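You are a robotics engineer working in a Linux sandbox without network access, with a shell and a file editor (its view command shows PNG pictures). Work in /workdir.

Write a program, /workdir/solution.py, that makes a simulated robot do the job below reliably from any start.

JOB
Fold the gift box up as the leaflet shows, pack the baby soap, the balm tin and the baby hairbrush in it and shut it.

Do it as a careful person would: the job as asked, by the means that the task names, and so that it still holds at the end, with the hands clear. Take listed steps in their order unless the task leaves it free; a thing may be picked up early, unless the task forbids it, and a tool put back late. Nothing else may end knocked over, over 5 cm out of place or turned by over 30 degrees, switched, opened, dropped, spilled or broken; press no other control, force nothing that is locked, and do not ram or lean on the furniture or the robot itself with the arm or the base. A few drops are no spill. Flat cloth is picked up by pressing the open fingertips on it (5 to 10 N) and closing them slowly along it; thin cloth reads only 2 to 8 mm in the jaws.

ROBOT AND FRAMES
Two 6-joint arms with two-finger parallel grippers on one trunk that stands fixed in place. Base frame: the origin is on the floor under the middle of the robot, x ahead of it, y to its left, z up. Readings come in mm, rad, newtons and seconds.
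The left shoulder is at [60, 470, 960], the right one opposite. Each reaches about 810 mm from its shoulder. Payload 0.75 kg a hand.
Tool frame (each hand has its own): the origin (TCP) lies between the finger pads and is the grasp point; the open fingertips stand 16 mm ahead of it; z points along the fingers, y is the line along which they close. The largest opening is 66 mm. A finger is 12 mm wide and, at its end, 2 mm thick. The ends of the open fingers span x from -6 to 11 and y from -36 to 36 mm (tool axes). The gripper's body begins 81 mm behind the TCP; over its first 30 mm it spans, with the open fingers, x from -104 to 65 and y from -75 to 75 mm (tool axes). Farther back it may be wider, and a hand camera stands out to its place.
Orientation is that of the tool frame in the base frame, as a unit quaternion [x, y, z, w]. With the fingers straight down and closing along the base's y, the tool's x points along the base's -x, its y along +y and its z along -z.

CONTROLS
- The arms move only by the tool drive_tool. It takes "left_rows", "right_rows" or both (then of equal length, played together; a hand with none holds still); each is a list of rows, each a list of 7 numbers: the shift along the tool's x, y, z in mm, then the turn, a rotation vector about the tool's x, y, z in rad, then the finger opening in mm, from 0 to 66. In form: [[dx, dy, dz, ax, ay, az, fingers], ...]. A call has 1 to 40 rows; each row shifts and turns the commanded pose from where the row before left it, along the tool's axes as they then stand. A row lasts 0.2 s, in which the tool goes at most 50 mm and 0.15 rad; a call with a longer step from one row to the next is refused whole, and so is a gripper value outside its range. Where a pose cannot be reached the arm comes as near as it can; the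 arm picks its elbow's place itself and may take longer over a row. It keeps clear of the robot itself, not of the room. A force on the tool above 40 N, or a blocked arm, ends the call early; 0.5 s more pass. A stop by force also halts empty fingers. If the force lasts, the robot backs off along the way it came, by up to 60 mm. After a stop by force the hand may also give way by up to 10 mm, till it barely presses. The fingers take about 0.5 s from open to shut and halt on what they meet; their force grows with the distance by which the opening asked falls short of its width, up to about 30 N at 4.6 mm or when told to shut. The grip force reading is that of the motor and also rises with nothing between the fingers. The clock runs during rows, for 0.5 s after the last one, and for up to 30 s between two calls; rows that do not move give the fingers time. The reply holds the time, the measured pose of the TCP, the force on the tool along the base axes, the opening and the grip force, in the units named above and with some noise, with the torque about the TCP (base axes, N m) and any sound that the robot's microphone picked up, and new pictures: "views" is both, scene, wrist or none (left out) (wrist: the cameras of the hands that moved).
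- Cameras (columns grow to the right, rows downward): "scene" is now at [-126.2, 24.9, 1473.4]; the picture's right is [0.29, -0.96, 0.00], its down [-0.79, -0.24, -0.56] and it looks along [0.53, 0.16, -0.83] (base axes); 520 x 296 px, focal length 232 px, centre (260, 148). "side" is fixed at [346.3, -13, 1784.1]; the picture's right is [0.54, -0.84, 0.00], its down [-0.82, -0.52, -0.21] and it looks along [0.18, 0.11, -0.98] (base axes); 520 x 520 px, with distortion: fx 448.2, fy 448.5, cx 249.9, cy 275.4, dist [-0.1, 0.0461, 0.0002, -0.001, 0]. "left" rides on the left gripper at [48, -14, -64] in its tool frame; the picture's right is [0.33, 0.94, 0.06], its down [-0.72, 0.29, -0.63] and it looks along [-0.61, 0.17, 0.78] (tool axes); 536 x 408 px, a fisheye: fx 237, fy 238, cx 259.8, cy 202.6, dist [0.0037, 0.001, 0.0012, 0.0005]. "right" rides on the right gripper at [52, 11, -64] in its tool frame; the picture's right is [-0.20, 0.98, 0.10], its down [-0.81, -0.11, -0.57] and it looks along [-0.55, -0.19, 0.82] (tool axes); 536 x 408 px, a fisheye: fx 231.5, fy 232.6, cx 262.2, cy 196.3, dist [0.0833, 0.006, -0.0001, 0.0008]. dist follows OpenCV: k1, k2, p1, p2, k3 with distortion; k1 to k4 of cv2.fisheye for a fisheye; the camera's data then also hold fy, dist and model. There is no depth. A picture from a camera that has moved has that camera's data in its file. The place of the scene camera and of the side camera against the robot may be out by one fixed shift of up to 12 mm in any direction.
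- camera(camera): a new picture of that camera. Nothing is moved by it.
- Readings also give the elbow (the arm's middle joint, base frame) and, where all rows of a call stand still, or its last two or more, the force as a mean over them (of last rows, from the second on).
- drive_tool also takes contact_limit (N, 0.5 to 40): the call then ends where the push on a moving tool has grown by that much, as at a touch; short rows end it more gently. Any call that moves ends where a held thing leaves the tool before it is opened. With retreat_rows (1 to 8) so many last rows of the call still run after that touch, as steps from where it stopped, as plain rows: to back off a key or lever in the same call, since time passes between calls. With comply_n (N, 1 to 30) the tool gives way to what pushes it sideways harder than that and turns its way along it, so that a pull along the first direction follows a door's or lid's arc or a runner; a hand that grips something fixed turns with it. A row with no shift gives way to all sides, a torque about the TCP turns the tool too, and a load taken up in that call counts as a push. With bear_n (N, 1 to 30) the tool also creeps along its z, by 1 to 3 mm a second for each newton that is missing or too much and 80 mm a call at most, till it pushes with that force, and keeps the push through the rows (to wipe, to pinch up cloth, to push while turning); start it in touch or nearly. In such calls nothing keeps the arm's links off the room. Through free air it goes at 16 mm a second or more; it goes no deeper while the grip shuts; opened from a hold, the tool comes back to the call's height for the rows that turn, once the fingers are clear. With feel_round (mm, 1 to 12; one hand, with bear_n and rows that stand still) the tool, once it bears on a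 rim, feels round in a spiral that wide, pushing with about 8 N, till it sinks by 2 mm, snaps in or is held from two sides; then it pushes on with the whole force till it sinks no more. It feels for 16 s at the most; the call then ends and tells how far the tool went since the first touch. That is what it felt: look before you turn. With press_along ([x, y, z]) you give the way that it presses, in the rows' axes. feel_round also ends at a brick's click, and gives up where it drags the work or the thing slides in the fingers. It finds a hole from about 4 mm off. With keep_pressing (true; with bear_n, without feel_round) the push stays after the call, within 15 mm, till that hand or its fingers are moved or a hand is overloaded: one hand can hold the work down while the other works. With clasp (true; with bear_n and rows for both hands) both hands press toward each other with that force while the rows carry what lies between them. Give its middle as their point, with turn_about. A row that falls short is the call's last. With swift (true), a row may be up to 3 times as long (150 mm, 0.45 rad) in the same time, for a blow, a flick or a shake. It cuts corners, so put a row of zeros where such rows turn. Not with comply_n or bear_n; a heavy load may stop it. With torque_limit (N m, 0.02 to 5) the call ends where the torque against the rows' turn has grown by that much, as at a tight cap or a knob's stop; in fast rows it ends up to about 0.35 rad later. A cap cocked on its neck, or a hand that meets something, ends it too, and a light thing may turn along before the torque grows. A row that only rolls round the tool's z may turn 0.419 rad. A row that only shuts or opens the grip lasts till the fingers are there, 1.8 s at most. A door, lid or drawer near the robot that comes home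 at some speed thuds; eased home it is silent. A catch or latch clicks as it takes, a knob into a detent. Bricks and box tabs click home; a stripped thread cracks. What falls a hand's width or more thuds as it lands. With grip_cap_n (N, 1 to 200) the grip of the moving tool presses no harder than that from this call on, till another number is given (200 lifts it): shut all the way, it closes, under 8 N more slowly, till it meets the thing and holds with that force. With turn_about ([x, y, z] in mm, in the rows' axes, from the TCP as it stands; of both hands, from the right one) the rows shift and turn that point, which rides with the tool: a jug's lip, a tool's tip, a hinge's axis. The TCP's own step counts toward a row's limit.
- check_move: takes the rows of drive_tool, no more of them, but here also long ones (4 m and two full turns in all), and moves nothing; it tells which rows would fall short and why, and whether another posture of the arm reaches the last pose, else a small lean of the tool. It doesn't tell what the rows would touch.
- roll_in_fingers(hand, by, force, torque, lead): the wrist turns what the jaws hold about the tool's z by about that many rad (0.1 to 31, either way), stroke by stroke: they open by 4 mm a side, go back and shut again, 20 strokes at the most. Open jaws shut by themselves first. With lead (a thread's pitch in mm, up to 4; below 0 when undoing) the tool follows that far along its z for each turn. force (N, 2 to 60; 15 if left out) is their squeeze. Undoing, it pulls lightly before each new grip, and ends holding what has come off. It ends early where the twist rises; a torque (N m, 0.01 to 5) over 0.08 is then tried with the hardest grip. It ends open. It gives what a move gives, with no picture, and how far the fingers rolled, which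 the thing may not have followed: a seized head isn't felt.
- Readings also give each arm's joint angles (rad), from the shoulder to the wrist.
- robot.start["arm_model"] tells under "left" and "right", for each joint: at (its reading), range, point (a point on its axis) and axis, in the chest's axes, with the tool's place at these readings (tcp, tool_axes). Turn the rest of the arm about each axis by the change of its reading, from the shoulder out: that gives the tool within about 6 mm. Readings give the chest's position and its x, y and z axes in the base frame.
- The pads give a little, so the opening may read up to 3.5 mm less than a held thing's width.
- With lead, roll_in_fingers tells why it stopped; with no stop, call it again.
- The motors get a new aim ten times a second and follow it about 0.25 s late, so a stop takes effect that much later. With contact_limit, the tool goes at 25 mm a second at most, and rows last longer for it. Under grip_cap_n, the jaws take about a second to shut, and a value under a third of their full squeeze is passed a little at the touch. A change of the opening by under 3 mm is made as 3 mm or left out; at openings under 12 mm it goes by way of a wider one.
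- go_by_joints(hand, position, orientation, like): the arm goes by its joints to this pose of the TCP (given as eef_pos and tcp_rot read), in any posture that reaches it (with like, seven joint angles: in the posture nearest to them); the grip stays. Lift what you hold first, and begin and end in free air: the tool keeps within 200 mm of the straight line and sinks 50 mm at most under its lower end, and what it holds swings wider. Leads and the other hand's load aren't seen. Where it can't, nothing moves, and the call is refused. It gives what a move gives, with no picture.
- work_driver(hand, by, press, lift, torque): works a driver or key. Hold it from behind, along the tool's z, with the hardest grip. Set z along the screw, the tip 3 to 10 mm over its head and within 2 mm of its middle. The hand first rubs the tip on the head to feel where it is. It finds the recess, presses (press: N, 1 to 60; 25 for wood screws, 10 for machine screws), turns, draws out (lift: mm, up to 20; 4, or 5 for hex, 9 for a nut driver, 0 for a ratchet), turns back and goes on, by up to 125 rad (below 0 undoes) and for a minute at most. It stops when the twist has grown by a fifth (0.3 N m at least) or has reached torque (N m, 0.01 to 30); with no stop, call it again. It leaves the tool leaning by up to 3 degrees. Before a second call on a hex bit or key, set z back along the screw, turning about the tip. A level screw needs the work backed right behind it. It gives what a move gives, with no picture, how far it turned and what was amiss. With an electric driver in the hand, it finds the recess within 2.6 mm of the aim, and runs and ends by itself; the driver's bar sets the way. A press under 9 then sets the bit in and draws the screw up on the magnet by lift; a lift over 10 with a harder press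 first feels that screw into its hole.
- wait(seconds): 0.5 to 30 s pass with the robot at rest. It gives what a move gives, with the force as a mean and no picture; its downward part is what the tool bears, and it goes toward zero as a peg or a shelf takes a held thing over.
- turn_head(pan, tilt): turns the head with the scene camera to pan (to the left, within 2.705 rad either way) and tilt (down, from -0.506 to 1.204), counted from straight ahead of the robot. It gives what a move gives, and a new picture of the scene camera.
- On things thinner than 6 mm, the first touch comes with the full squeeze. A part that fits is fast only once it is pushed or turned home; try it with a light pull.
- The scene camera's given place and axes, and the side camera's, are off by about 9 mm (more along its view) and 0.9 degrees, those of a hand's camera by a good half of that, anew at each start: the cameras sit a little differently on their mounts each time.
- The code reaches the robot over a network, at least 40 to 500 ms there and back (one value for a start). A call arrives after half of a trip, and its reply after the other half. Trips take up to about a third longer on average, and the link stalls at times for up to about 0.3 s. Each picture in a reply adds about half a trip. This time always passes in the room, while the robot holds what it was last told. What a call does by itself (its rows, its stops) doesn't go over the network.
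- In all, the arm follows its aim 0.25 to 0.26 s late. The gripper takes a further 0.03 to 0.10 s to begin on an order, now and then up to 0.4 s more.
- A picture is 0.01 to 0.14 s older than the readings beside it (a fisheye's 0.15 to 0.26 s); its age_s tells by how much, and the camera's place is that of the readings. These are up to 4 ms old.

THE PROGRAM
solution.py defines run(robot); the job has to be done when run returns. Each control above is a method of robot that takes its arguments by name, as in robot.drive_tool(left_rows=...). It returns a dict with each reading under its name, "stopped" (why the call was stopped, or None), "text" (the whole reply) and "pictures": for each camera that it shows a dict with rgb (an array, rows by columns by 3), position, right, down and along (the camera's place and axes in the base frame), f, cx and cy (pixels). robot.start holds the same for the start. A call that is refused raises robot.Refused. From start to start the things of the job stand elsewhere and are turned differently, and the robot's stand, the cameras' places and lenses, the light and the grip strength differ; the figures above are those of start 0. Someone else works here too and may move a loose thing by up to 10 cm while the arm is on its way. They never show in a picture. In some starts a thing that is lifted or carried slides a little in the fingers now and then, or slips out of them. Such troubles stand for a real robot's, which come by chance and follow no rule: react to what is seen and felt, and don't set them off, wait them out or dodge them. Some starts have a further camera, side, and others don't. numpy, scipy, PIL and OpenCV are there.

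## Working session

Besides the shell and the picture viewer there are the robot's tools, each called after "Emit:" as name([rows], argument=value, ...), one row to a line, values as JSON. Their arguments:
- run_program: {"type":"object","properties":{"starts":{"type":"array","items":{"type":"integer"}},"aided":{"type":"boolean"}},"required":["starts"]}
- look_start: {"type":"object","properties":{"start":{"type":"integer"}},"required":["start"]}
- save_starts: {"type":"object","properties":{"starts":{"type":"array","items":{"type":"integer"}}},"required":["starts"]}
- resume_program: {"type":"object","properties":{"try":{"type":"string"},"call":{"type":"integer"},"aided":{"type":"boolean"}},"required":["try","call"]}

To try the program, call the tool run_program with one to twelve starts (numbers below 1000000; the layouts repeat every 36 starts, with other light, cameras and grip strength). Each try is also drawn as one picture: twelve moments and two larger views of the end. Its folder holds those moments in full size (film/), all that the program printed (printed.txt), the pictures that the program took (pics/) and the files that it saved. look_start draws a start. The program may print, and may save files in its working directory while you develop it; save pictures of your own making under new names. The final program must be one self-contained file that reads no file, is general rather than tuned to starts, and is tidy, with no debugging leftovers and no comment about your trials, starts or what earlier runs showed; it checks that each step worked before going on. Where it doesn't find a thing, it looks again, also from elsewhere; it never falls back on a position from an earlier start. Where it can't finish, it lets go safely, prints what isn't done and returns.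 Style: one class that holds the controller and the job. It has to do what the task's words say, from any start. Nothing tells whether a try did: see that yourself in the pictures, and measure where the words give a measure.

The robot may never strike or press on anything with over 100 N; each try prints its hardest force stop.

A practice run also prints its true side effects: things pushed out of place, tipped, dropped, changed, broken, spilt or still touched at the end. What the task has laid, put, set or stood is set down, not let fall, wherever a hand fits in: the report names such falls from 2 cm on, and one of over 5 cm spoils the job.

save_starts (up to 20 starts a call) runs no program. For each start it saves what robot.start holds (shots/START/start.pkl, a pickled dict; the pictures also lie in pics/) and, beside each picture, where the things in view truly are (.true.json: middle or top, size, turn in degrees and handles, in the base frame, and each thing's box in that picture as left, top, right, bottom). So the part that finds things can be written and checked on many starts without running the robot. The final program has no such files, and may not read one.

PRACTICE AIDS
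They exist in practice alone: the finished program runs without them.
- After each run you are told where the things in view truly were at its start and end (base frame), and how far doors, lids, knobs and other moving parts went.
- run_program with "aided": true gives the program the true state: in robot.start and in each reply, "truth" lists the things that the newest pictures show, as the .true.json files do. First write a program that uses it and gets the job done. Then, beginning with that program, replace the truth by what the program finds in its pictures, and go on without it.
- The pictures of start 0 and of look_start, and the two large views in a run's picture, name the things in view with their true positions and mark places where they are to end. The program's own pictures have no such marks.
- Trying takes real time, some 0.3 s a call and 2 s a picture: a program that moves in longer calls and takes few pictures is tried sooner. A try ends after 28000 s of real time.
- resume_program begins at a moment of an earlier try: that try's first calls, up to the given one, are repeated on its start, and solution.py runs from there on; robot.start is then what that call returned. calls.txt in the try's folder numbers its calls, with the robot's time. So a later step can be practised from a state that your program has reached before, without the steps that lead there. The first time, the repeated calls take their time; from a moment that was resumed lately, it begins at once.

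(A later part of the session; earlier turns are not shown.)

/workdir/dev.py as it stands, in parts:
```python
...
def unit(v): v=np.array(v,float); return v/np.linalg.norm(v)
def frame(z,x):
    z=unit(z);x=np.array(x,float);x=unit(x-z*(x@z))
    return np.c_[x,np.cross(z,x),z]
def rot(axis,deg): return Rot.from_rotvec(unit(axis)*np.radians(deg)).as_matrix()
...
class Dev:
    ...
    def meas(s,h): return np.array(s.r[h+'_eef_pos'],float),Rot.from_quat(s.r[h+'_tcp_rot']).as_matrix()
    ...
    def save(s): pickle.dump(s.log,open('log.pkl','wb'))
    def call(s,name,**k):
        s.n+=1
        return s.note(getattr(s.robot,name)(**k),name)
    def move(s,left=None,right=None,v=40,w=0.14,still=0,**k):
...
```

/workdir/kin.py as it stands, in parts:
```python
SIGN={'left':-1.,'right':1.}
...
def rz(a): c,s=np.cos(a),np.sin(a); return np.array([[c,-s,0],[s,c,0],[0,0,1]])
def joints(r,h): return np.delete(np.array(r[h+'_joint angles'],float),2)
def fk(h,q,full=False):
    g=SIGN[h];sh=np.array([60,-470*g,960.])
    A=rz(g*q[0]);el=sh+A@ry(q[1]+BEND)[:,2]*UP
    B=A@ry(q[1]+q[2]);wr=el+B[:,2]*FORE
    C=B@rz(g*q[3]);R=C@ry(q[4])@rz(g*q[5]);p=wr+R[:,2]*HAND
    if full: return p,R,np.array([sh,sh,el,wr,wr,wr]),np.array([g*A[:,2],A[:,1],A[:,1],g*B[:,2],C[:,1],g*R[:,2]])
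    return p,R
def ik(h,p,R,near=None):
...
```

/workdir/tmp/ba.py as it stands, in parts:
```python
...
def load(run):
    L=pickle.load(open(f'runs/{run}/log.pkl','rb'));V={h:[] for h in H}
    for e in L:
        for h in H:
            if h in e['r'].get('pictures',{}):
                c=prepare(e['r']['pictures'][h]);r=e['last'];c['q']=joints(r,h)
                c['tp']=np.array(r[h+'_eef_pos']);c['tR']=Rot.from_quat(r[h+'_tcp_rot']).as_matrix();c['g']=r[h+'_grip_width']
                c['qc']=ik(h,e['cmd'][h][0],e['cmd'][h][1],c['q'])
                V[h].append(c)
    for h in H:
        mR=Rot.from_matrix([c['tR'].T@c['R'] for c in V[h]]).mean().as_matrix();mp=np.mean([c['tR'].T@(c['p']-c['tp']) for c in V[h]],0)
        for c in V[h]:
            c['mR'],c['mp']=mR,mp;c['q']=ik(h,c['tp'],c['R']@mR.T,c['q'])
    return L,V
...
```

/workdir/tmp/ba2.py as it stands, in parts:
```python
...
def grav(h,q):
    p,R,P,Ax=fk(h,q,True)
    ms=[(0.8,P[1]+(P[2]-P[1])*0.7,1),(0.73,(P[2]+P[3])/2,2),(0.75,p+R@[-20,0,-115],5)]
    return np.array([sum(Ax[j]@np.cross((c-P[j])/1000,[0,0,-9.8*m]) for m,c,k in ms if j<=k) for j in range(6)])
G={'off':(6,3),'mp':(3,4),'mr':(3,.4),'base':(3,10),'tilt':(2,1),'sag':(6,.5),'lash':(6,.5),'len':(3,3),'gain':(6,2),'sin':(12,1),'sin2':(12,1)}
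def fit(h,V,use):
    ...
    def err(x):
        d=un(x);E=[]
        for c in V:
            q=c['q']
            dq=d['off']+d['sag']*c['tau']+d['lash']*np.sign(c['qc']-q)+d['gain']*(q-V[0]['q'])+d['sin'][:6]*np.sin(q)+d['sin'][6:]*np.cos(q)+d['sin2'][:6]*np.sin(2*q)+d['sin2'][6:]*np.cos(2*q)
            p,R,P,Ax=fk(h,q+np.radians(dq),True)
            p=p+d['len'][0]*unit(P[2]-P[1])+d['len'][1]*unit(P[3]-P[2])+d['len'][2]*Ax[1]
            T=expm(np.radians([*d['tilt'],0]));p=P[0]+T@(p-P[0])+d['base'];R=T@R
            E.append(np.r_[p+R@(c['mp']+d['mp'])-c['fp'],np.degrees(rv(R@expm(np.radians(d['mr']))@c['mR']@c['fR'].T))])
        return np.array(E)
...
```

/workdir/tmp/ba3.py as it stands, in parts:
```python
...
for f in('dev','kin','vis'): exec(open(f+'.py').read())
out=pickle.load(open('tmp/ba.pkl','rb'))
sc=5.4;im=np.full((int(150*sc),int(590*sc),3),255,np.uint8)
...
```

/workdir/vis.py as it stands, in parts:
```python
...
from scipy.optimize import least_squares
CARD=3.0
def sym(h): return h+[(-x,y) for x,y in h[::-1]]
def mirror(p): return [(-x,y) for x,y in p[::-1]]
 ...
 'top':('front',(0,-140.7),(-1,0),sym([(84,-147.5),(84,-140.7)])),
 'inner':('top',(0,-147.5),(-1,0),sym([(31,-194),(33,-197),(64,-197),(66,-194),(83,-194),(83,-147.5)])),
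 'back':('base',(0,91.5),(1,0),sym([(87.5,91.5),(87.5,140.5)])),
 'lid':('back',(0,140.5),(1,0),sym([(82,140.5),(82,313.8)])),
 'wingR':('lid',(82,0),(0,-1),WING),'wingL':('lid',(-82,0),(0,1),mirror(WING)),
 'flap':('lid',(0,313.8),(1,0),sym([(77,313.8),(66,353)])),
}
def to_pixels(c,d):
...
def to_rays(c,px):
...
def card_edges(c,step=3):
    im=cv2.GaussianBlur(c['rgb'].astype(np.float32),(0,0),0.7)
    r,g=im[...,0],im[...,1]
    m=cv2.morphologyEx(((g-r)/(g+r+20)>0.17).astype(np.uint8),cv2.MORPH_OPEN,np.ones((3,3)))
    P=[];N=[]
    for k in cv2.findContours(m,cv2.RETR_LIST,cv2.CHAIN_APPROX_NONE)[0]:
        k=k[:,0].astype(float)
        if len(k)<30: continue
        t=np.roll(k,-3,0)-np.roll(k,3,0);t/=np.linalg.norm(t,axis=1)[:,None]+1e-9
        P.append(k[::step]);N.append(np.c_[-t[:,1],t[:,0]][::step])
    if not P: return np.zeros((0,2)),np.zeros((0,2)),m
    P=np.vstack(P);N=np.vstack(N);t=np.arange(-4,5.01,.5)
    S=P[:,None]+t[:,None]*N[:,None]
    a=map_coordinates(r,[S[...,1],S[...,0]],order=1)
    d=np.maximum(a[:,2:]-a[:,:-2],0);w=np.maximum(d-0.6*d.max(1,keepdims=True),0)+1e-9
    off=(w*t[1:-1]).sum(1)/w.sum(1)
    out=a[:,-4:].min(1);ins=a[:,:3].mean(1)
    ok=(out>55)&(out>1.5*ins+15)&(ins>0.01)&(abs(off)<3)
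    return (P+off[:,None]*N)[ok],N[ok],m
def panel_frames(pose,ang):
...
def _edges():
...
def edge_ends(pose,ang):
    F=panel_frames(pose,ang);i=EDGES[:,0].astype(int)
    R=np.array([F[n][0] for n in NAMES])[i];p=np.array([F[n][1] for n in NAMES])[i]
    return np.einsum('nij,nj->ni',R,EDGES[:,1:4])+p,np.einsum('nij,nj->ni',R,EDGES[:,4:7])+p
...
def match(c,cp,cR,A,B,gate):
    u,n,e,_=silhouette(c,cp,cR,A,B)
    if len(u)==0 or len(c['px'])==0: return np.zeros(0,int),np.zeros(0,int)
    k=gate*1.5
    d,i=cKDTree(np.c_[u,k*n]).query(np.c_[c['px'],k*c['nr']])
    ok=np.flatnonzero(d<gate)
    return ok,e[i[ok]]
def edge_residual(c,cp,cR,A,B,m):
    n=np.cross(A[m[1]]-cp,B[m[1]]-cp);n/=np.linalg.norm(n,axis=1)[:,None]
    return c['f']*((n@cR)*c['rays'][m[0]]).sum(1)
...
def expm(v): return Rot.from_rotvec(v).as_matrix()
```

View /workdir/tmp/a.png

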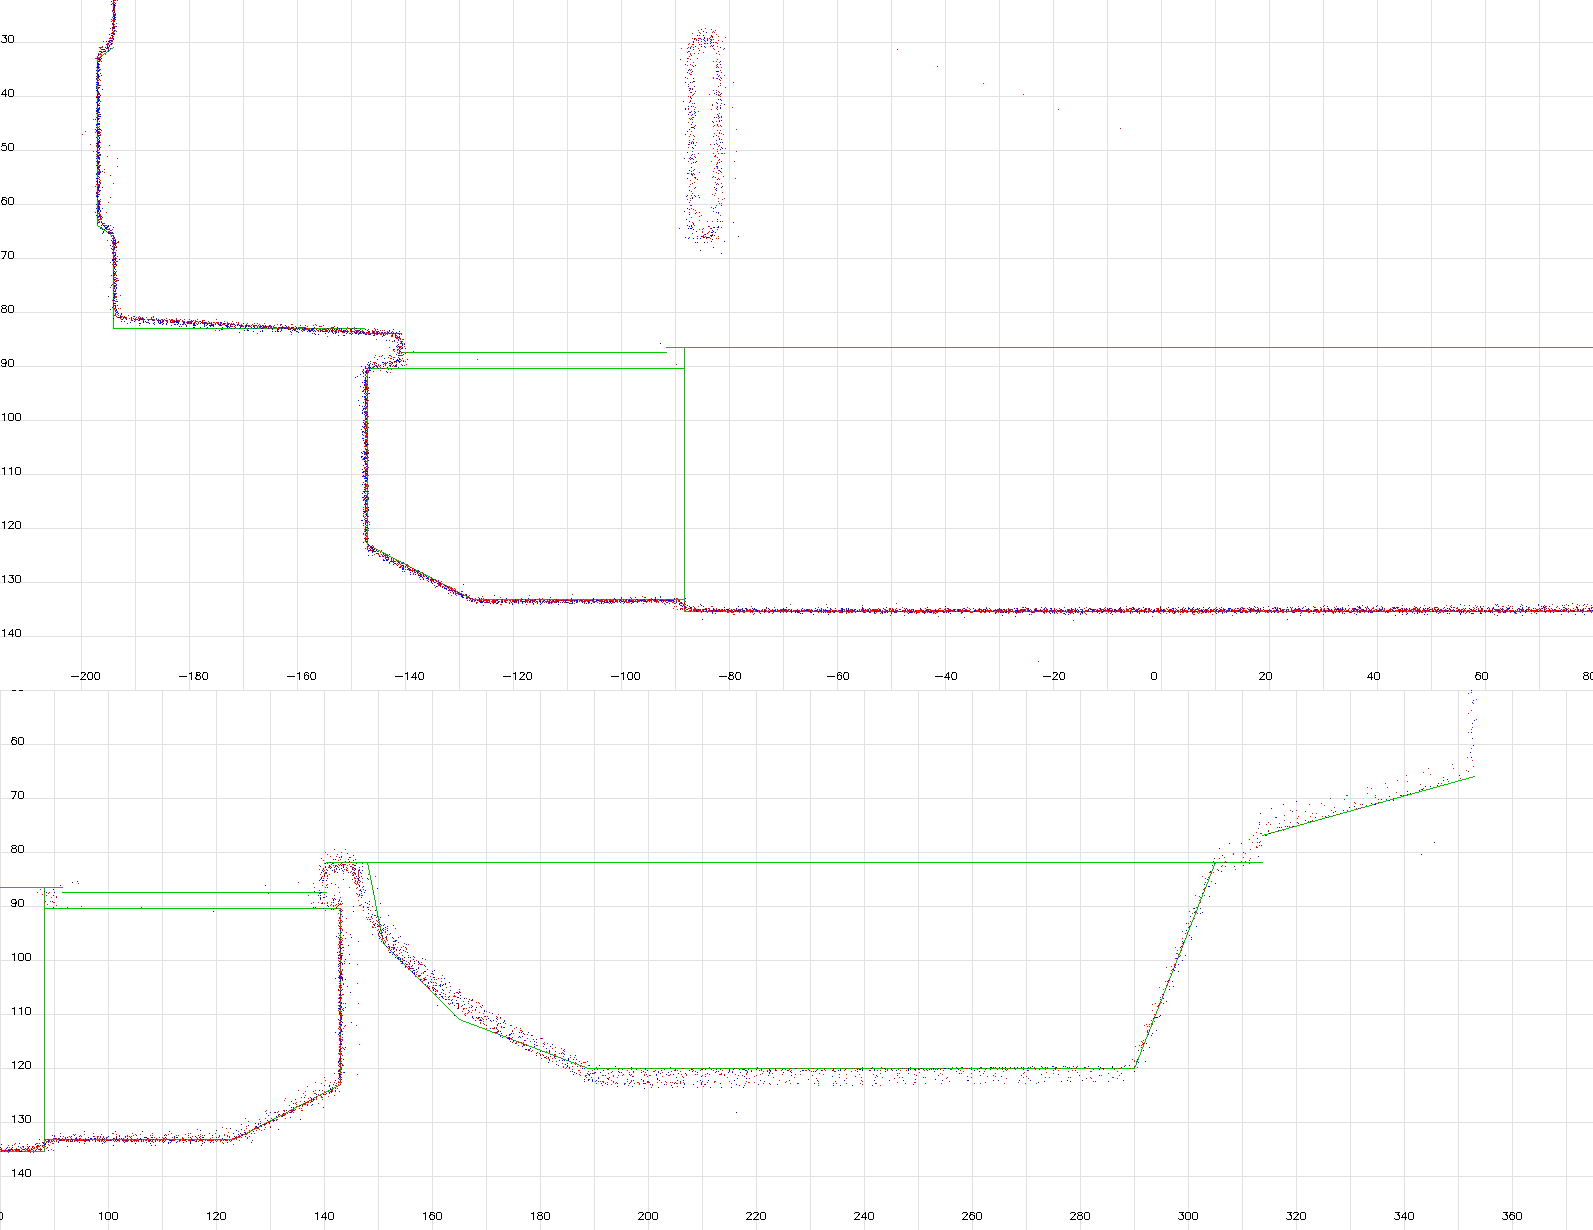

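```bash
cd /workdir; cat > tmp/ba4.py <<'E'
import sys,pickle
for f in('dev','kin','vis'): exec(open(f+'.py').read())
np.set_printoptions(precision=2)
out=pickle.load(open('tmp/ba.pkl','rb'))
P0=dict(fe=147,fc=123,ex=133.3,fk=127.5,bk=123.5,be=143,bc=123,w0=146,w1x=96,w1y=151,w2x=108,w2y=165,wx=121.5,w3=189,w4=290,w5=305,t0=32,t1=64,iy=194,ty=197,ix=81,ix2=83.5,f0=75,f1=64.5,fy=353,ly=313.8,th=3,bias=0)
K=list(P0);x0=np.array([P0[k] for k in K],float)
def setp(x):
    global CARD,EDGES,SAMPLES
    d=dict(zip(K,x));g=lambda n,o:PANELS.__setitem__(n,PANELS[n][:3]+(o,))
    exec('''
FEAR=[(90.5,-fe),(fc,-fe),(ex,-fk),(ex,-88.2),(90.5,-88.2)]
BEAR=[(90.5,88.2),(ex,88.2),(ex,bk),(bc,be),(90.5,be)]
WING=[(82,w0),(w1x,w1y),(w2x,w2y),(wx,w3),(wx,w4),(82,w5)]
INN=[(t0-1,-iy),(t0+1,-ty),(t1-1,-ty),(t1+1,-iy),(ix,-iy),(ix2,-147.5)]
FL=[(f0,ly),(f1,fy)]''',d)
    for n,k in(('fear','FEAR'),('bear','BEAR'),('wing','WING')): g(n+'R',d[k]);g(n+'L',mirror(d[k]))
    g('inner',sym(d['INN']));g('flap',sym(d['FL']));g('lid',sym([(82,140.5),(82,d['ly'])]));CARD=d['th'];EDGES,SAMPLES=_edges()
V=[(pose,c) for pose,VV in out.values() for h in H for c in VV[h] if len(c['m'][0])>80]
for pose,c in V: c['lp']=rz(pose[3]).T@(c['fp']-pose[:3]);c['lR']=rz(pose[3]).T@c['fR']
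x=x0.copy();z=np.zeros(4)
for it in range(12):
    AB=[]
    for k in range(len(x)): setp(x+np.eye(len(x))[k]*.01);AB.append(edge_ends(z,{}))
    setp(x);A,B=edge_ends(z,{})
    Hh=np.eye(len(x))/25;gg=(x-x0)/25;back=[];rr=[]
    for pose,c in V:
        m=match(c,c['lp'],c['lR'],A,B,4)
        c2=dict(c);c2['rays']=to_rays(c,c['px']+c['nr'])
        sg=np.sign(edge_residual(c2,c['lp'],c['lR'],A,B,m)-edge_residual(c,c['lp'],c['lR'],A,B,m))
        f=lambda y,A,B:edge_residual(c,c['lp']+y[:3],expm(np.radians(y[3:]))@c['lR'],A,B,m)+sg*x[-1]
        r=f(np.zeros(6),A,B);w=1/(1+(r/.5)**2);rr.append(r)
        Jc=np.array([(f(e*.01,A,B)-r)/.01 for e in np.eye(6)]).T;Jx=np.array([(f(np.zeros(6),*ab)-r)/.01 for ab in AB]).T;Jx[:,-1]=sg
        Ci=np.linalg.inv(Jc.T@(w[:,None]*Jc)+np.eye(6)*1e-2);Wx=Jx.T@(w[:,None]*Jc)
        Hh+=Jx.T@(w[:,None]*Jx)-Wx@Ci@Wx.T;gg+=Jx.T@(w*r)-Wx@Ci@Jc.T@(w*r);back.append((Ci,Wx,Jc.T@(w*r)))
    dx=-np.linalg.solve(Hh,gg);x+=dx
    for (pose,c),(Ci,Wx,g) in zip(V,back):
        y=-Ci@(g+Wx.T@dx);c['lp']=c['lp']+y[:3];c['lR']=expm(np.radians(y[3:]))@c['lR']
print(np.median(abs(np.concatenate(rr))),{k:round(float(v),1) for k,v in zip(K,x)})
E
export OMP_NUM_THREADS=1; python3 tmp/ba4.py
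```

```text
0.09417160065778585 {'fe': 147.3, 'fc': 123.5, 'ex': 133.6, 'fk': 127.4, 'bk': 126.1, 'be': 146.1, 'bc': 123.4, 'w0': 147.5, 'w1x': 96.6, 'w1y': 153.7, 'w2x': 108.8, 'w2y': 167.3, 'wx': 122.8, 'w3': 192.9, 'w4': 292.6, 'w5': 309.0, 't0': 30.8, 't1': 64.3, 'iy': 193.6, 'ty': 196.5, 'ix': 80.8, 'ix2': 83.6, 'f0': 77.2, 'f1': 65.1, 'fy': 356.0, 'ly': 315.9, 'th': 0.5, 'bias': -0.4}
```

```bash
cd /workdir; cat > tmp/z.py <<'E'
import sys,pickle
for f in('dev','kin','vis'): exec(open(f+'.py').read())
out=pickle.load(open('tmp/ba.pkl','rb'))
C=[]
for run,(pose,VV) in out.items():
  for h in H:
    for c in VV[h]:
      for pt,n in(((88,-145,0),(0.5,-1,0)),((-88,-145,0),(-.5,-1,0)),((100,146,0),(1,0,0)),((-100,146,0),(-1,0,0))):
        P=rz(pose[3])@pt+pose[:3];d=(P-c['fp'])@c['fR'];u=to_pixels(c,d)
        if 70<u[0]<460 and 50<u[1]<250 and (c['rgb'][int(u[1])-40:int(u[1])+40,int(u[0])-50:int(u[0])+50,1]<35).mean()<.15: C.append((pt[1],np.linalg.norm(d)-60*(unit(c['fp']-P)@rz(pose[3])@n),len(C),c,u.astype(int)))
C.sort(key=lambda a:a[1])
C=[c for c in C if c[0]<0][:3]+[c for c in C if c[0]>0][:3]
I=[cv2.resize(c['rgb'][u[1]-40:u[1]+40,u[0]-50:u[0]+50,::-1],None,fx=5,fy=5,interpolation=cv2.INTER_CUBIC) for _,_,_,c,u in C]
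cv2.imwrite('tmp/a.png',np.vstack([np.hstack(I[:3]),np.hstack(I[3:])]))
E
python3 tmp/z.py
```

```text
(no output)
```

View /workdir/tmp/a.png

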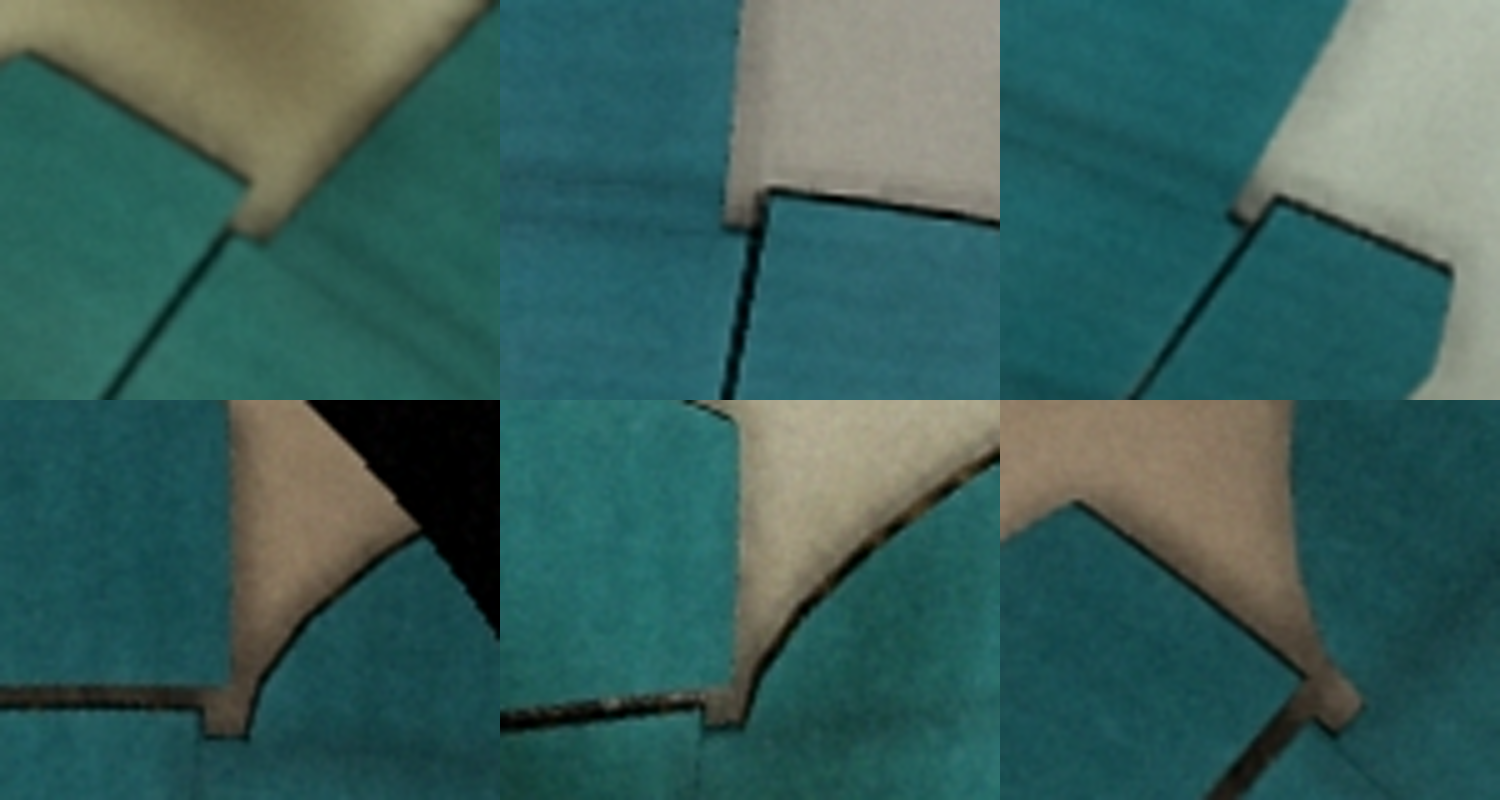

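```bash
cd /workdir; python3 - <<'E'
import re
s=open('vis.py').read()
s=re.sub(r'FEAR=.*','FEAR=[(90.5,-147.3),(123.5,-147.3),(133.6,-127.4),(133.6,-88.2),(90.5,-88.2)]',s,1)
s=re.sub(r'BEAR=.*','BEAR=[(90.5,88.2),(133.6,88.2),(133.6,126.1),(123.5,146.1),(90.5,146.1)]',s,1)
s=re.sub(r'WING=.*','WING=[(82,147.5),(96.6,153.7),(108.8,167.3),(122.8,192.9),(122.8,292.6),(82,309)]',s,1)
s=s.replace("(31,-194),(33,-197),(64,-197),(66,-194),(83,-194),(83,-147.5)","(29.8,-193.6),(31.8,-196.5),(63.3,-196.5),(65.3,-193.6),(80.8,-193.6),(83.6,-147.5)")
s=s.replace("(82,313.8)])","(82,315.9)])").replace("[(77,313.8),(66,353)]","[(77.8,313.8),(65.1,356)]").replace('CARD=3.0','CARD=1.0')
s=s.replace("(P+off[:,None]*N)[ok]","(P+(off[:,None]-0.3)*N)[ok]")
open('vis.py','w').write(s)
E
export OMP_NUM_THREADS=1; python3 tmp/ba.py 006_start26 006_start32 006_start6;python3 tmp/ba2.py base | sed 's/array//g'
```

```text
006_start26 left [  2.4   0.6   0.4  -3.9  -4.   -7.1 -12.4   0.3   7.4   0.   -0.1   0. ] 3393 0.8
   free [3.8 2.  1.9 0.4 0.7 0.3] 0.16
006_start26 right [-0.5  0.4 -0.7  0.4  2.  -0.9  2.7 -1.6 -5.2 -0.   0.5  0. ] 4775 0.28
   free [0.7 1.1 0.9 0.1 0.1 0.1] 0.13
006_start32 left [ 0.2  0.3 -0.4 -1.7  1.  -1.4 -0.6  1.2  9.8 -0.1 -0.   0. ] 4425 0.26
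   free [1.1 0.9 0.6 0.1 0.2 0.1] 0.13
006_start32 right [-1.6  0.9 -1.3  3.   3.7 -1.1 -7.9 -1.7 -6.   0.3  0.  -0. ] 4052 0.55
   free [1.3 1.  0.9 0.2 0.3 0.2] 0.12
006_start6 left [ 0.3  0.   0.4 -0.7 -1.3 -3.6  1.  -3.2  3.7 -0.2 -0.9  0. ] 4460 0.31
   free [1.2 0.8 0.7 0.2 0.2 0.1] 0.14
006_start6 right [-0.1  0.1 -0.5  0.4  0.9  1.6  3.4 -3.9 -0.5 -0.3 -0.   0. ] 4495 0.2
   free [0.9 0.4 0.7 0.1 0.1 0.1] 0.13
006_start26 left 23 138 [1.5 1.7 1.1 0.2 0.3 0.2] {'off': ([ 1.2,  0.5, -0.3, -4.1, -4. , -8.1]), 'mp': ([-12.8,   3.5,  11.4]), 'mr': ([ 0.3, -0.1,  0.1]), 'base': ([-15.2,  -1.5,  -0. ])}
      {'tilt': 136, 'sag': 119, 'lash': 135, 'len': 122, 'gain': 116, 'sin': 106, 'sin2': 110}
006_start26 right 23 43 [0.6 0.5 0.8 0.1 0.1 0.1] {'off': ([-0.1,  0.1, -0.2,  0.5,  2.1, -0.6]), 'mp': ([ 3.3, -1.5, -5.5]), 'mr': ([-0. ,  0.4,  0. ]), 'base': ([ 6.1, -0.4, -0.3])}
      {'tilt': 37, 'sag': 40, 'lash': 42, 'len': 40, 'gain': 36, 'sin': 33, 'sin2': 34}
006_start32 left 23 66 [1.  0.6 0.6 0.1 0.2 0.1] {'off': ([ 0.3,  0.3, -0.2, -1.7,  1. , -1.3]), 'mp': ([-0.1,  0.9,  9.8]), 'mr': ([-0.1, -0.1,  0. ]), 'base': ([1.4, 0. , 0.4])}
      {'tilt': 45, 'sag': 61, 'lash': 65, 'len': 64, 'gain': 62, 'sin': 58, 'sin2': 58}
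006_start32 right 23 102 [1.3 0.8 0.8 0.1 0.3 0.1] {'off': ([-0.7,  0.3, -0.2,  3.4,  3.7, -0.5]), 'mp': ([-7.5, -2. , -5.5]), 'mr': ([ 0.2, -0.1, -0. ]), 'base': ([13.2, -4.1,  0.8])}
      {'tilt': 85, 'sag': 91, 'lash': 89, 'len': 97, 'gain': 94, 'sin': 88, 'sin2': 87}
006_start6 left 23 66 [0.8 0.7 0.6 0.1 0.2 0.1] {'off': ([ 0.3,  0.2,  0.1, -0.8, -1.4, -3.5]), 'mp': ([ 0.8, -2.6,  5.2]), 'mr': ([-0.1, -0.8,  0.1]), 'base': ([-2.7,  1.1,  1.6])}
      {'tilt': 55, 'sag': 60, 'lash': 62, 'len': 62, 'gain': 64, 'sin': 61, 'sin2': 60}
006_start6 right 23 42 [0.8 0.5 0.8 0.1 0.1 0.1] {'off': ([-0. , -0.3, -0.2,  0.5,  1. ,  1.6]), 'mp': ([ 3.5, -3.8, -1. ]), 'mr': ([-0.3, -0.1,  0.1]), 'base': ([ 2.6, -0.1, -1.9])}
      {'tilt': 27, 'sag': 39, 'lash': 41, 'len': 39, 'gain': 37, 'sin': 35, 'sin2': 35}<stdin>:3: DeprecationWarning: 'count' is passed as positional argument
<stdin>:4: DeprecationWarning: 'count' is passed as positional argument
<stdin>:5: DeprecationWarning: 'count' is passed as positional argument
```

```bash
cd /workdir; python3 - <<'E'
s=open('tmp/ba2.py').read()
s=s.replace("'sin2':(12,1)}","'tA':(3,10),'tB':(3,10),'tC':(3,10),'tD':(3,10),'rD':(2,2),'rB':(2,2),'poff':(5,3)}")
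s=s.replace("+d['sin2'][:6]*np.sin(2*q)+d['sin2'][6:]*np.cos(2*q)","")
s=s.replace("            T=expm","            fr=lambda y,z:np.c_[np.cross(y,z),y,z]\n            g=SIGN[h];p=p+fr(Ax[1],Z)@d['tA']+fr(Ax[2],g*Ax[3])@d['tB']+fr(Ax[4],g*Ax[3])@d['tC']+fr(Ax[4],g*Ax[5])@d['tD']+np.radians(d['poff'])@np.cross(Ax[:5],p-P[:5])\n            R=expm(np.radians(d['rD'][0]*np.cross(Ax[4],Ax[5])+d['rD'][1]*np.cross(Ax[4],Ax[3])+d['rB'][0]*np.cross(Ax[2],Ax[3])+d['rB'][1]*np.cross(Ax[0],Ax[1])))@R\n            T=expm")
open('tmp/ba2.py','w').write(s)
E
export OMP_NUM_THREADS=1; python3 tmp/ba2.py  | sed 's/array//g' | grep '^  ' & python3 tmp/ba2.py tD tilt | sed 's/array//g' > tmp/o.txt; wait; cat tmp/o.txt
```

```text
      {'base': 138, 'tilt': 1344, 'sag': 1012, 'lash': 1300, 'len': 798, 'gain': 935, 'sin': 920, 'tA': 626, 'tB': 907, 'tC': 1061, 'tD': 1153, 'rD': 1506, 'rB': 1255, 'poff': 775}
      {'base': 43, 'tilt': 127, 'sag': 124, 'lash': 149, 'len': 78, 'gain': 115, 'sin': 102, 'tA': 82, 'tB': 87, 'tC': 121, 'tD': 117, 'rD': 152, 'rB': 107, 'poff': 66}
      {'base': 66, 'tilt': 53, 'sag': 68, 'lash': 76, 'len': 73, 'gain': 69, 'sin': 63, 'tA': 74, 'tB': 74, 'tC': 73, 'tD': 74, 'rD': 72, 'rB': 73, 'poff': 75}
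      {'base': 102, 'tilt': 449, 'sag': 394, 'lash': 462, 'len': 194, 'gain': 375, 'sin': 323, 'tA': 179, 'tB': 189, 'tC': 272, 'tD': 274, 'rD': 488, 'rB': 265, 'poff': 149}
      {'base': 66, 'tilt': 113, 'sag': 94, 'lash': 140, 'len': 82, 'gain': 78, 'sin': 76, 'tA': 84, 'tB': 83, 'tC': 76, 'tD': 107, 'rD': 142, 'rB': 134, 'poff': 102}
      {'base': 42, 'tilt': 32, 'sag': 51, 'lash': 56, 'len': 42, 'gain': 47, 'sin': 46, 'tA': 43, 'tB': 41, 'tC': 46, 'tD': 47, 'rD': 53, 'rB': 33, 'poff': 33}
006_start26 left 23 1017 [2.7 2.8 2.6 0.4 0.5 0.3] {'off': ([ 2.2, -0. ,  0.1, -4.1, -4.4, -7.2]), 'mp': ([-12.1,   2. ,   1. ]), 'mr': ([ 0.1, -0.2,  0.1]), 'tD': ([7.2, 0.2, 6.2]), 'tilt': ([0.2, 0.9])}
      {'base': 123, 'sag': 827, 'lash': 939, 'len': 618, 'gain': 803, 'sin': 792, 'tA': 545, 'tB': 635, 'tC': 794, 'rD': 1003, 'rB': 834, 'poff': 694}
006_start26 right 23 104 [0.8 1.2 1.  0.2 0.2 0.1] {'off': ([-0.5,  1. , -0.8,  0.3,  2.2, -0.9]), 'mp': ([ 3.5, -1.2, -0.8]), 'mr': ([0. , 0.4, 0. ]), 'tD': ([-1.7, -0.2, -5.1]), 'tilt': ([ 0.5, -0.1])}
      {'base': 36, 'sag': 101, 'lash': 99, 'len': 68, 'gain': 94, 'sin': 86, 'tA': 69, 'tB': 72, 'tC': 99, 'rD': 104, 'rB': 75, 'poff': 60}
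006_start32 left 23 47 [1.1 0.6 0.5 0.1 0.2 0.1] {'off': ([ 0.4,  0.5, -0.2, -1.5,  1. , -1.3]), 'mp': ([-0.2,  0.9,  1.4]), 'mr': ([-0.1, -0.1,  0. ]), 'tD': ([-0.5,  0.5,  8.8]), 'tilt': ([ 0. , -0.4])}
      {'base': 41, 'sag': 43, 'lash': 45, 'len': 43, 'gain': 44, 'sin': 42, 'tA': 45, 'tB': 43, 'tC': 43, 'rD': 46, 'rB': 45, 'poff': 46}
006_start32 right 23 269 [1.8 1.3 1.8 0.3 0.4 0.2] {'off': ([-1.6,  0.8, -1.1,  3.2,  4.2, -1.2]), 'mp': ([-6.9, -1.8, -0.8]), 'mr': ([ 0.3, -0.1, -0. ]), 'tD': ([-4.6, -2. , -5.3]), 'tilt': ([0.1, 0.2])}
      {'base': 83, 'sag': 254, 'lash': 246, 'len': 165, 'gain': 249, 'sin': 226, 'tA': 144, 'tB': 154, 'tC': 240, 'rD': 245, 'rB': 188, 'poff': 148}
006_start6 left 23 94 [0.9 0.9 0.6 0.1 0.2 0.1] {'off': ([ 0.4, -0.2,  0.3, -0.7, -1.5, -3.5]), 'mp': ([ 1. , -2.5,  0.5]), 'mr': ([-0.1, -0.9,  0.1]), 'tD': ([1.5, 0.1, 3. ]), 'tilt': ([0.3, 0. ])}
      {'base': 53, 'sag': 77, 'lash': 92, 'len': 68, 'gain': 64, 'sin': 62, 'tA': 64, 'tB': 66, 'tC': 62, 'rD': 94, 'rB': 94, 'poff': 92}
006_start6 right 23 31 [0.8 0.4 0.6 0.1 0.1 0.1] {'off': ([-0.3,  0. , -0.5,  0.4,  1. ,  1.4]), 'mp': ([ 3.3, -3.9, -0.1]), 'mr': ([-0.3, -0. ,  0.1]), 'tD': ([-0.3, -0.1, -0.6]), 'tilt': ([0.2, 0.3])}
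      {'base': 27, 'sag': 31, 'lash': 31, 'len': 26, 'gain': 27, 'sin': 26, 'tA': 28, 'tB': 27, 'tC': 30, 'rD': 31, 'rB': 28, 'poff': 27}
```

```bash
cd /workdir; cat > tmp/fg.py <<'E'
import sys,pickle,os
for f in('dev','kin','vis'): exec(open(f+'.py').read())
np.set_printoptions(precision=2)
def dark_edges(rgb):
    v=cv2.GaussianBlur(rgb.astype(np.float32).max(2),(0,0),0.7)
    m=cv2.morphologyEx((v<62).astype(np.uint8),cv2.MORPH_OPEN,np.ones((3,3)))
    P=[];N=[]
    for k in cv2.findContours(m,cv2.RETR_LIST,cv2.CHAIN_APPROX_NONE)[0]:
        k=k[:,0].astype(float)
        if len(k)<100: continue
        t=np.roll(k,-3,0)-np.roll(k,3,0);t/=np.linalg.norm(t,axis=1)[:,None]+1e-9
        P.append(k[::2]);N.append(np.c_[-t[:,1],t[:,0]][::2])
    P=np.vstack(P);N=np.vstack(N);t=np.arange(-4,5.01,.5)
    S=P[:,None]+t[:,None]*N[:,None];a=map_coordinates(v,[S[...,1],S[...,0]],order=1)
    d=np.maximum(a[:,2:]-a[:,:-2],0);w=np.maximum(d-0.6*d.max(1,keepdims=True),0)+1e-9
    off=(w*t[1:-1]).sum(1)/w.sum(1);ok=(a[:,-4:].min(1)>a[:,:3].mean(1)+40)&(abs(off)<3)
    return (P+(off[:,None]-.3)*N)[ok],N[ok]
def lines(s,g):
    x0,x1,yi,yo,a0,a1,b0,b1,c0,c1=s;A=[];B=[]
    for sg in(1,-1):
        T=np.array([[x0,yi,16],[x1,yi,16],[x1,yo,16],[x0,yo,16]]);D=np.array([[a0,b0,-1],[a1,b1,-1],[a1,c1,-1],[a0,c0,-1]])*35
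        for i in range(4):
            for a,b in((T[i],T[i]+D[i]),(T[i],T[(i+1)%4])):
                A.append((a+[0,g/2,0])*[1,sg,1]);B.append((b+[0,g/2,0])*[1,sg,1])
    return np.array(A),np.array(B)
def fmatch(c,p,R,A,B,gate):
    U=[];Nn=[];E=[]
    for f in(0,8):
        Vs=np.vstack([A[f:f+8],B[f:f+8]])-p
        for e in range(f,f+8):
            n=unit(np.cross(A[e]-p,B[e]-p));d=Vs@n
            if d.min()<-1e-3 and d.max()>1e-3: continue
            if d.max()>1e-3: n=-n
            k=int(np.linalg.norm(B[e]-A[e]))+1;P=A[e]+((np.arange(k)+.5)/k)[:,None]*(B[e]-A[e])
            u=to_pixels(c,(P-p)@R);v=to_pixels(c,(P+.1*n-p)@R)-u
            U.append(u);Nn.append(v/np.linalg.norm(v,axis=1)[:,None]);E+=[e]*k
    U=np.vstack(U);Nn=np.vstack(Nn);E=np.array(E);k=gate*2
    d,i=cKDTree(np.c_[c['px'],k*c['nr']]).query(np.c_[U,k*Nn]);ok=d<gate
    return i[ok],E[ok]
C=[]
for st in sorted(map(int,os.listdir('shots'))):
    d=pickle.load(open(f'shots/{st}/start.pkl','rb'))
    for h in H:
        c=dict(d['pictures'][h]);c['px'],c['nr']=dark_edges(c['rgb']);c['rays']=to_rays(c,c['px']);R=Rot.from_quat(d[h+'_tcp_rot']).as_matrix()
        c['p0']=R.T@(c['position']-d[h+'_eef_pos']);c['R']=R.T@np.c_[c['right'],c['down'],c['along']];c['x']=np.zeros(6);c['id']=(st,h);C.append(c)
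s=np.array([-2.5,9.5,0,2,-.5,.2,.07,.07,.42,.42])
cam=lambda c,x:(c['p0']+x[:3],expm(np.radians(x[3:]))@c['R'])
sig=np.array([5,5,5,.4,.4,.4])*2
for it,gate in enumerate((60,50,35,20,10,6,5,5,4,4,4)):
    A,B=lines(s,66)
    Hh=np.diag(1/np.array([3,3,.01,.3]+[.2]*6)**2);gg=0;rr=[]
    for c in C:
        m=c['m']=fmatch(c,*cam(c,c['x']),A,B,gate)
        f=lambda x,A=A,B=B:np.r_[edge_residual(c,*cam(c,x),A,B,m),x/sig]
        r=least_squares(f,c['x'],loss='cauchy',f_scale=gate/5);c['x']=r.x;r=r.fun;c['r']=r
        w=1/(1+(r/(gate/5))**2);w[-6:]=1
        Jc=np.array([(f(c['x']+e*.01)-r)/.01 for e in np.eye(6)]).T;Jx=np.array([(f(c['x'],*lines(s+e*.001,66))-r)/.001 for e in np.eye(10)]).T
        Ci=np.linalg.inv(Jc.T@(w[:,None]*Jc));Wx=Jx.T@(w[:,None]*Jc)
        Hh=Hh+Jx.T@(w[:,None]*Jx)-Wx@Ci@Wx.T;gg=gg+Jx.T@(w*r)-Wx@Ci@Jc.T@(w*r)
    if it>=2: s=s-np.linalg.solve(Hh,gg)
print(s.round(3).tolist(),np.median([np.median(abs(c['r'])) for c in C]))
Xs=np.array([c['x'] for c in C]);print(Xs.mean(0),Xs.std(0),sorted(len(c['m'][0]) for c in C)[::6])
print(np.std([c['R'].T@c['x'][:3] for c in C],0))
for c in C:
    if c['id'][0] in(26,32,6): print(c['id'],c['x'],len(c['m'][0]))
E
export OMP_NUM_THREADS=1; time python3 tmp/fg.py
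```

```text
[-0.297, 9.363, 0.002, 1.56, -0.349, 0.209, 0.092, 0.07, 0.42, 0.412] 0.07252901043727131
[-0.    0.57  1.16 -0.08  0.    0.  ] [4.45 3.27 4.65 0.27 0.32 0.35] [143, 171, 175, 176, 177, 178, 178, 178, 178, 178, 178, 178, 178, 178, 178, 178]
[3.16 3.27 5.62]
(6, 'left') [ 1.7  -2.23  4.82 -0.2  -0.75  0.42] 178
(6, 'right') [ 3.93 -3.1  -0.45 -0.24  0.11  0.62] 178
(26, 'left') [-10.89   3.92  11.76   0.31  -0.32   0.07] 178
(26, 'right') [ 4.59 -1.27 -4.93 -0.05  0.67  0.2 ] 177
(32, 'left') [ 0.74  0.48  9.12 -0.07  0.14 -0.29] 178
(32, 'right') [-5.9  -1.76 -4.84  0.21 -0.15  0.16] 178
real	0m7.951s
user	0m7.777s
sys	0m0.117s
```

```bash
cd /workdir
cat > tmp/fr.py <<'E'
import sys,pickle
for f in('dev','kin','vis'): exec(open(f+'.py').read())
out=pickle.load(open('tmp/ba.pkl','rb'))
for run,(pose,VV) in out.items():
  for h in H:
    E=np.array([c['qc']-c['q'] for c in VV[h]])*1000
    print(run,h,[np.percentile(E[:,j],[5,25,50,75,95]).round().astype(int).tolist() for j in range(6)])
E
python3 tmp/fr.py
```

```text
006_start26 left [[-6, -4, -2, 1, 4], [-16, -7, 4, 7, 11], [-14, -10, -1, 5, 13], [-19, -14, -7, 0, 4], [-7, 0, 6, 9, 13], [-7, -1, 4, 7, 14]]
006_start26 right [[-6, -3, -1, 1, 4], [-25, -21, -3, 0, 4], [-5, -1, 4, 10, 22], [9, 11, 12, 17, 25], [-10, -5, -2, 2, 7], [-15, -10, -6, -3, 2]]
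006_start32 left [[-6, -2, 0, 1, 3], [-16, -9, -1, 8, 11], [-13, -7, -1, 2, 9], [-27, -10, -6, -3, 1], [-6, -1, 3, 6, 12], [-5, -2, 2, 10, 15]]
006_start32 right [[-3, -1, 1, 2, 4], [-29, -21, -5, 4, 9], [-12, -4, 3, 12, 17], [-5, -3, 0, 2, 8], [-17, -9, -5, 0, 6], [-14, -6, -3, 1, 6]]
006_start6 left [[-3, 0, 1, 2, 6], [-23, -16, -11, 5, 11], [-15, -5, 2, 6, 26], [-21, -13, -8, -6, 0], [-14, 0, 2, 5, 10], [1, 3, 7, 11, 21]]
006_start6 right [[-3, -1, 0, 1, 2], [-33, -24, -12, 1, 7], [-5, 2, 12, 19, 25], [-12, -6, -4, 1, 10], [-19, -12, -6, -4, 3], [-12, -5, 0, 6, 16]]
```

```bash
cd /workdir; cat > tmp/ba5.py <<'E'
s=open('tmp/ba2.py').read().split('for run,(pose')[0];exec(s)
o={}
for run,(pose,VV) in out.items():
  o[round(pose[0])]={'pose':pose.round(4).tolist()}
  for h in H:
    V=[c for c in VV[h] if len(c['m'][0])>60]
    for c in V:
        c['tau']=grav(h,c['q']);C=np.linalg.inv(c['J'].T@c['J'])*1+np.diag([.3]*3+[.05]*3)**2;c['W']=np.linalg.cholesky(np.linalg.inv(C)).T
    c,d,e=fit(h,V,['off','mp','mr','base']);o[round(pose[0])][h]=(d['off'].round(3).tolist(),d['base'].round(2).tolist())
print('CAL=',o)
E
python3 tmp/ba5.py > cal.py; cat cal.py
cat > e3.py <<'E'
def run(robot):
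    d=Dev(robot)
    try:
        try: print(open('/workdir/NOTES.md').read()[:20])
        except Exception as e: print(e)
        D=frame(-Z,-X)
        for h,sg in (('left',1),('right',-1)):
            p=np.array([400,sg*150,900.]);R=rot(Z,-45*sg)@rot(Y,-20)@D
            r=d.call('go_by_joints',hand=h,position=list(p),orientation=list(Rot.from_matrix(R).as_quat()));d.cmd[h][:2]=p,R
            q0=ik(h,p,R)
            def rep(t): print(t,((ik(h,*d.cmd[h][:2])-joints(d.r,h))*1000).round(),d.meas(h)[0]-d.cmd[h][0],d.r.get(h+'_mean force',d.r[h+'_force']),d.r[h+'_wrist_torque'],d.r['clock'])
            rep('go')
            for a in (.06,.12,.06,0,-.06,-.05,-.04,-.03):
                d.move(**{h:fk(h,q0+a*np.array([1,-1,1,1,1,1]))},v=6);rep(a)
            for a in (.06,-.06):
                d.move(**{h:fk(h,q0+a*np.array([1,1,1,1,1,1]))},v=6);rep(a)
            d.move(**{h:fk(h,q0)},v=45);rep('fast')
            d.call('wait',seconds=3);rep('wait')
        print(robot.check_move(left_rows=[[0,0,10,0,0,0,0]]))
        h='left';d.move(right=([330,-300,950],None),left=([440,130,790],None,0),still=3);rep('above')
        for z in (770,760,755,750,745,740,730,740,750,790):
            d.move(left=([440,130,z],),v=4,still=2);rep(z)
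        r=d.move(left=([440,130,730],),v=4,contact_limit=6);print(r['text'].split('\n')[:2],r['text'].split('\n')[-2:]);rep('c')
        d.move(left=([440,130,790],),v=4,still=2);rep(z)
        d.move(left=([440,130,770],),v=4,still=2);rep(z)
    finally: d.save()
E
cat dev.py kin.py e3.py > solution.py
```

```text
CAL= {392: {'pose': [392.1988, 60.3413, 737.3333, 0.0814], 'left': ([1.194, 0.517, -0.347, -4.076, -4.006, -8.056], [-15.16, -1.46, -0.03]), 'right': ([-0.116, 0.116, -0.193, 0.51, 2.107, -0.624], [6.06, -0.44, -0.33])}, 457: {'pose': [457.1119, 95.026, 739.6667, 0.2429], 'left': ([0.337, 0.262, -0.215, -1.657, 0.982, -1.315], [1.41, 0.04, 0.35]), 'right': ([-0.739, 0.263, -0.19, 3.353, 3.686, -0.512], [13.19, -4.06, 0.85])}, 440: {'pose': [439.8616, 76.144, 745.6667, -0.4249], 'left': ([0.271, 0.205, 0.075, -0.806, -1.428, -3.548], [-2.67, 1.11, 1.57]), 'right': ([-0.024, -0.276, -0.191, 0.523, 1.002, 1.645], [2.59, -0.12, -1.93])}}
```

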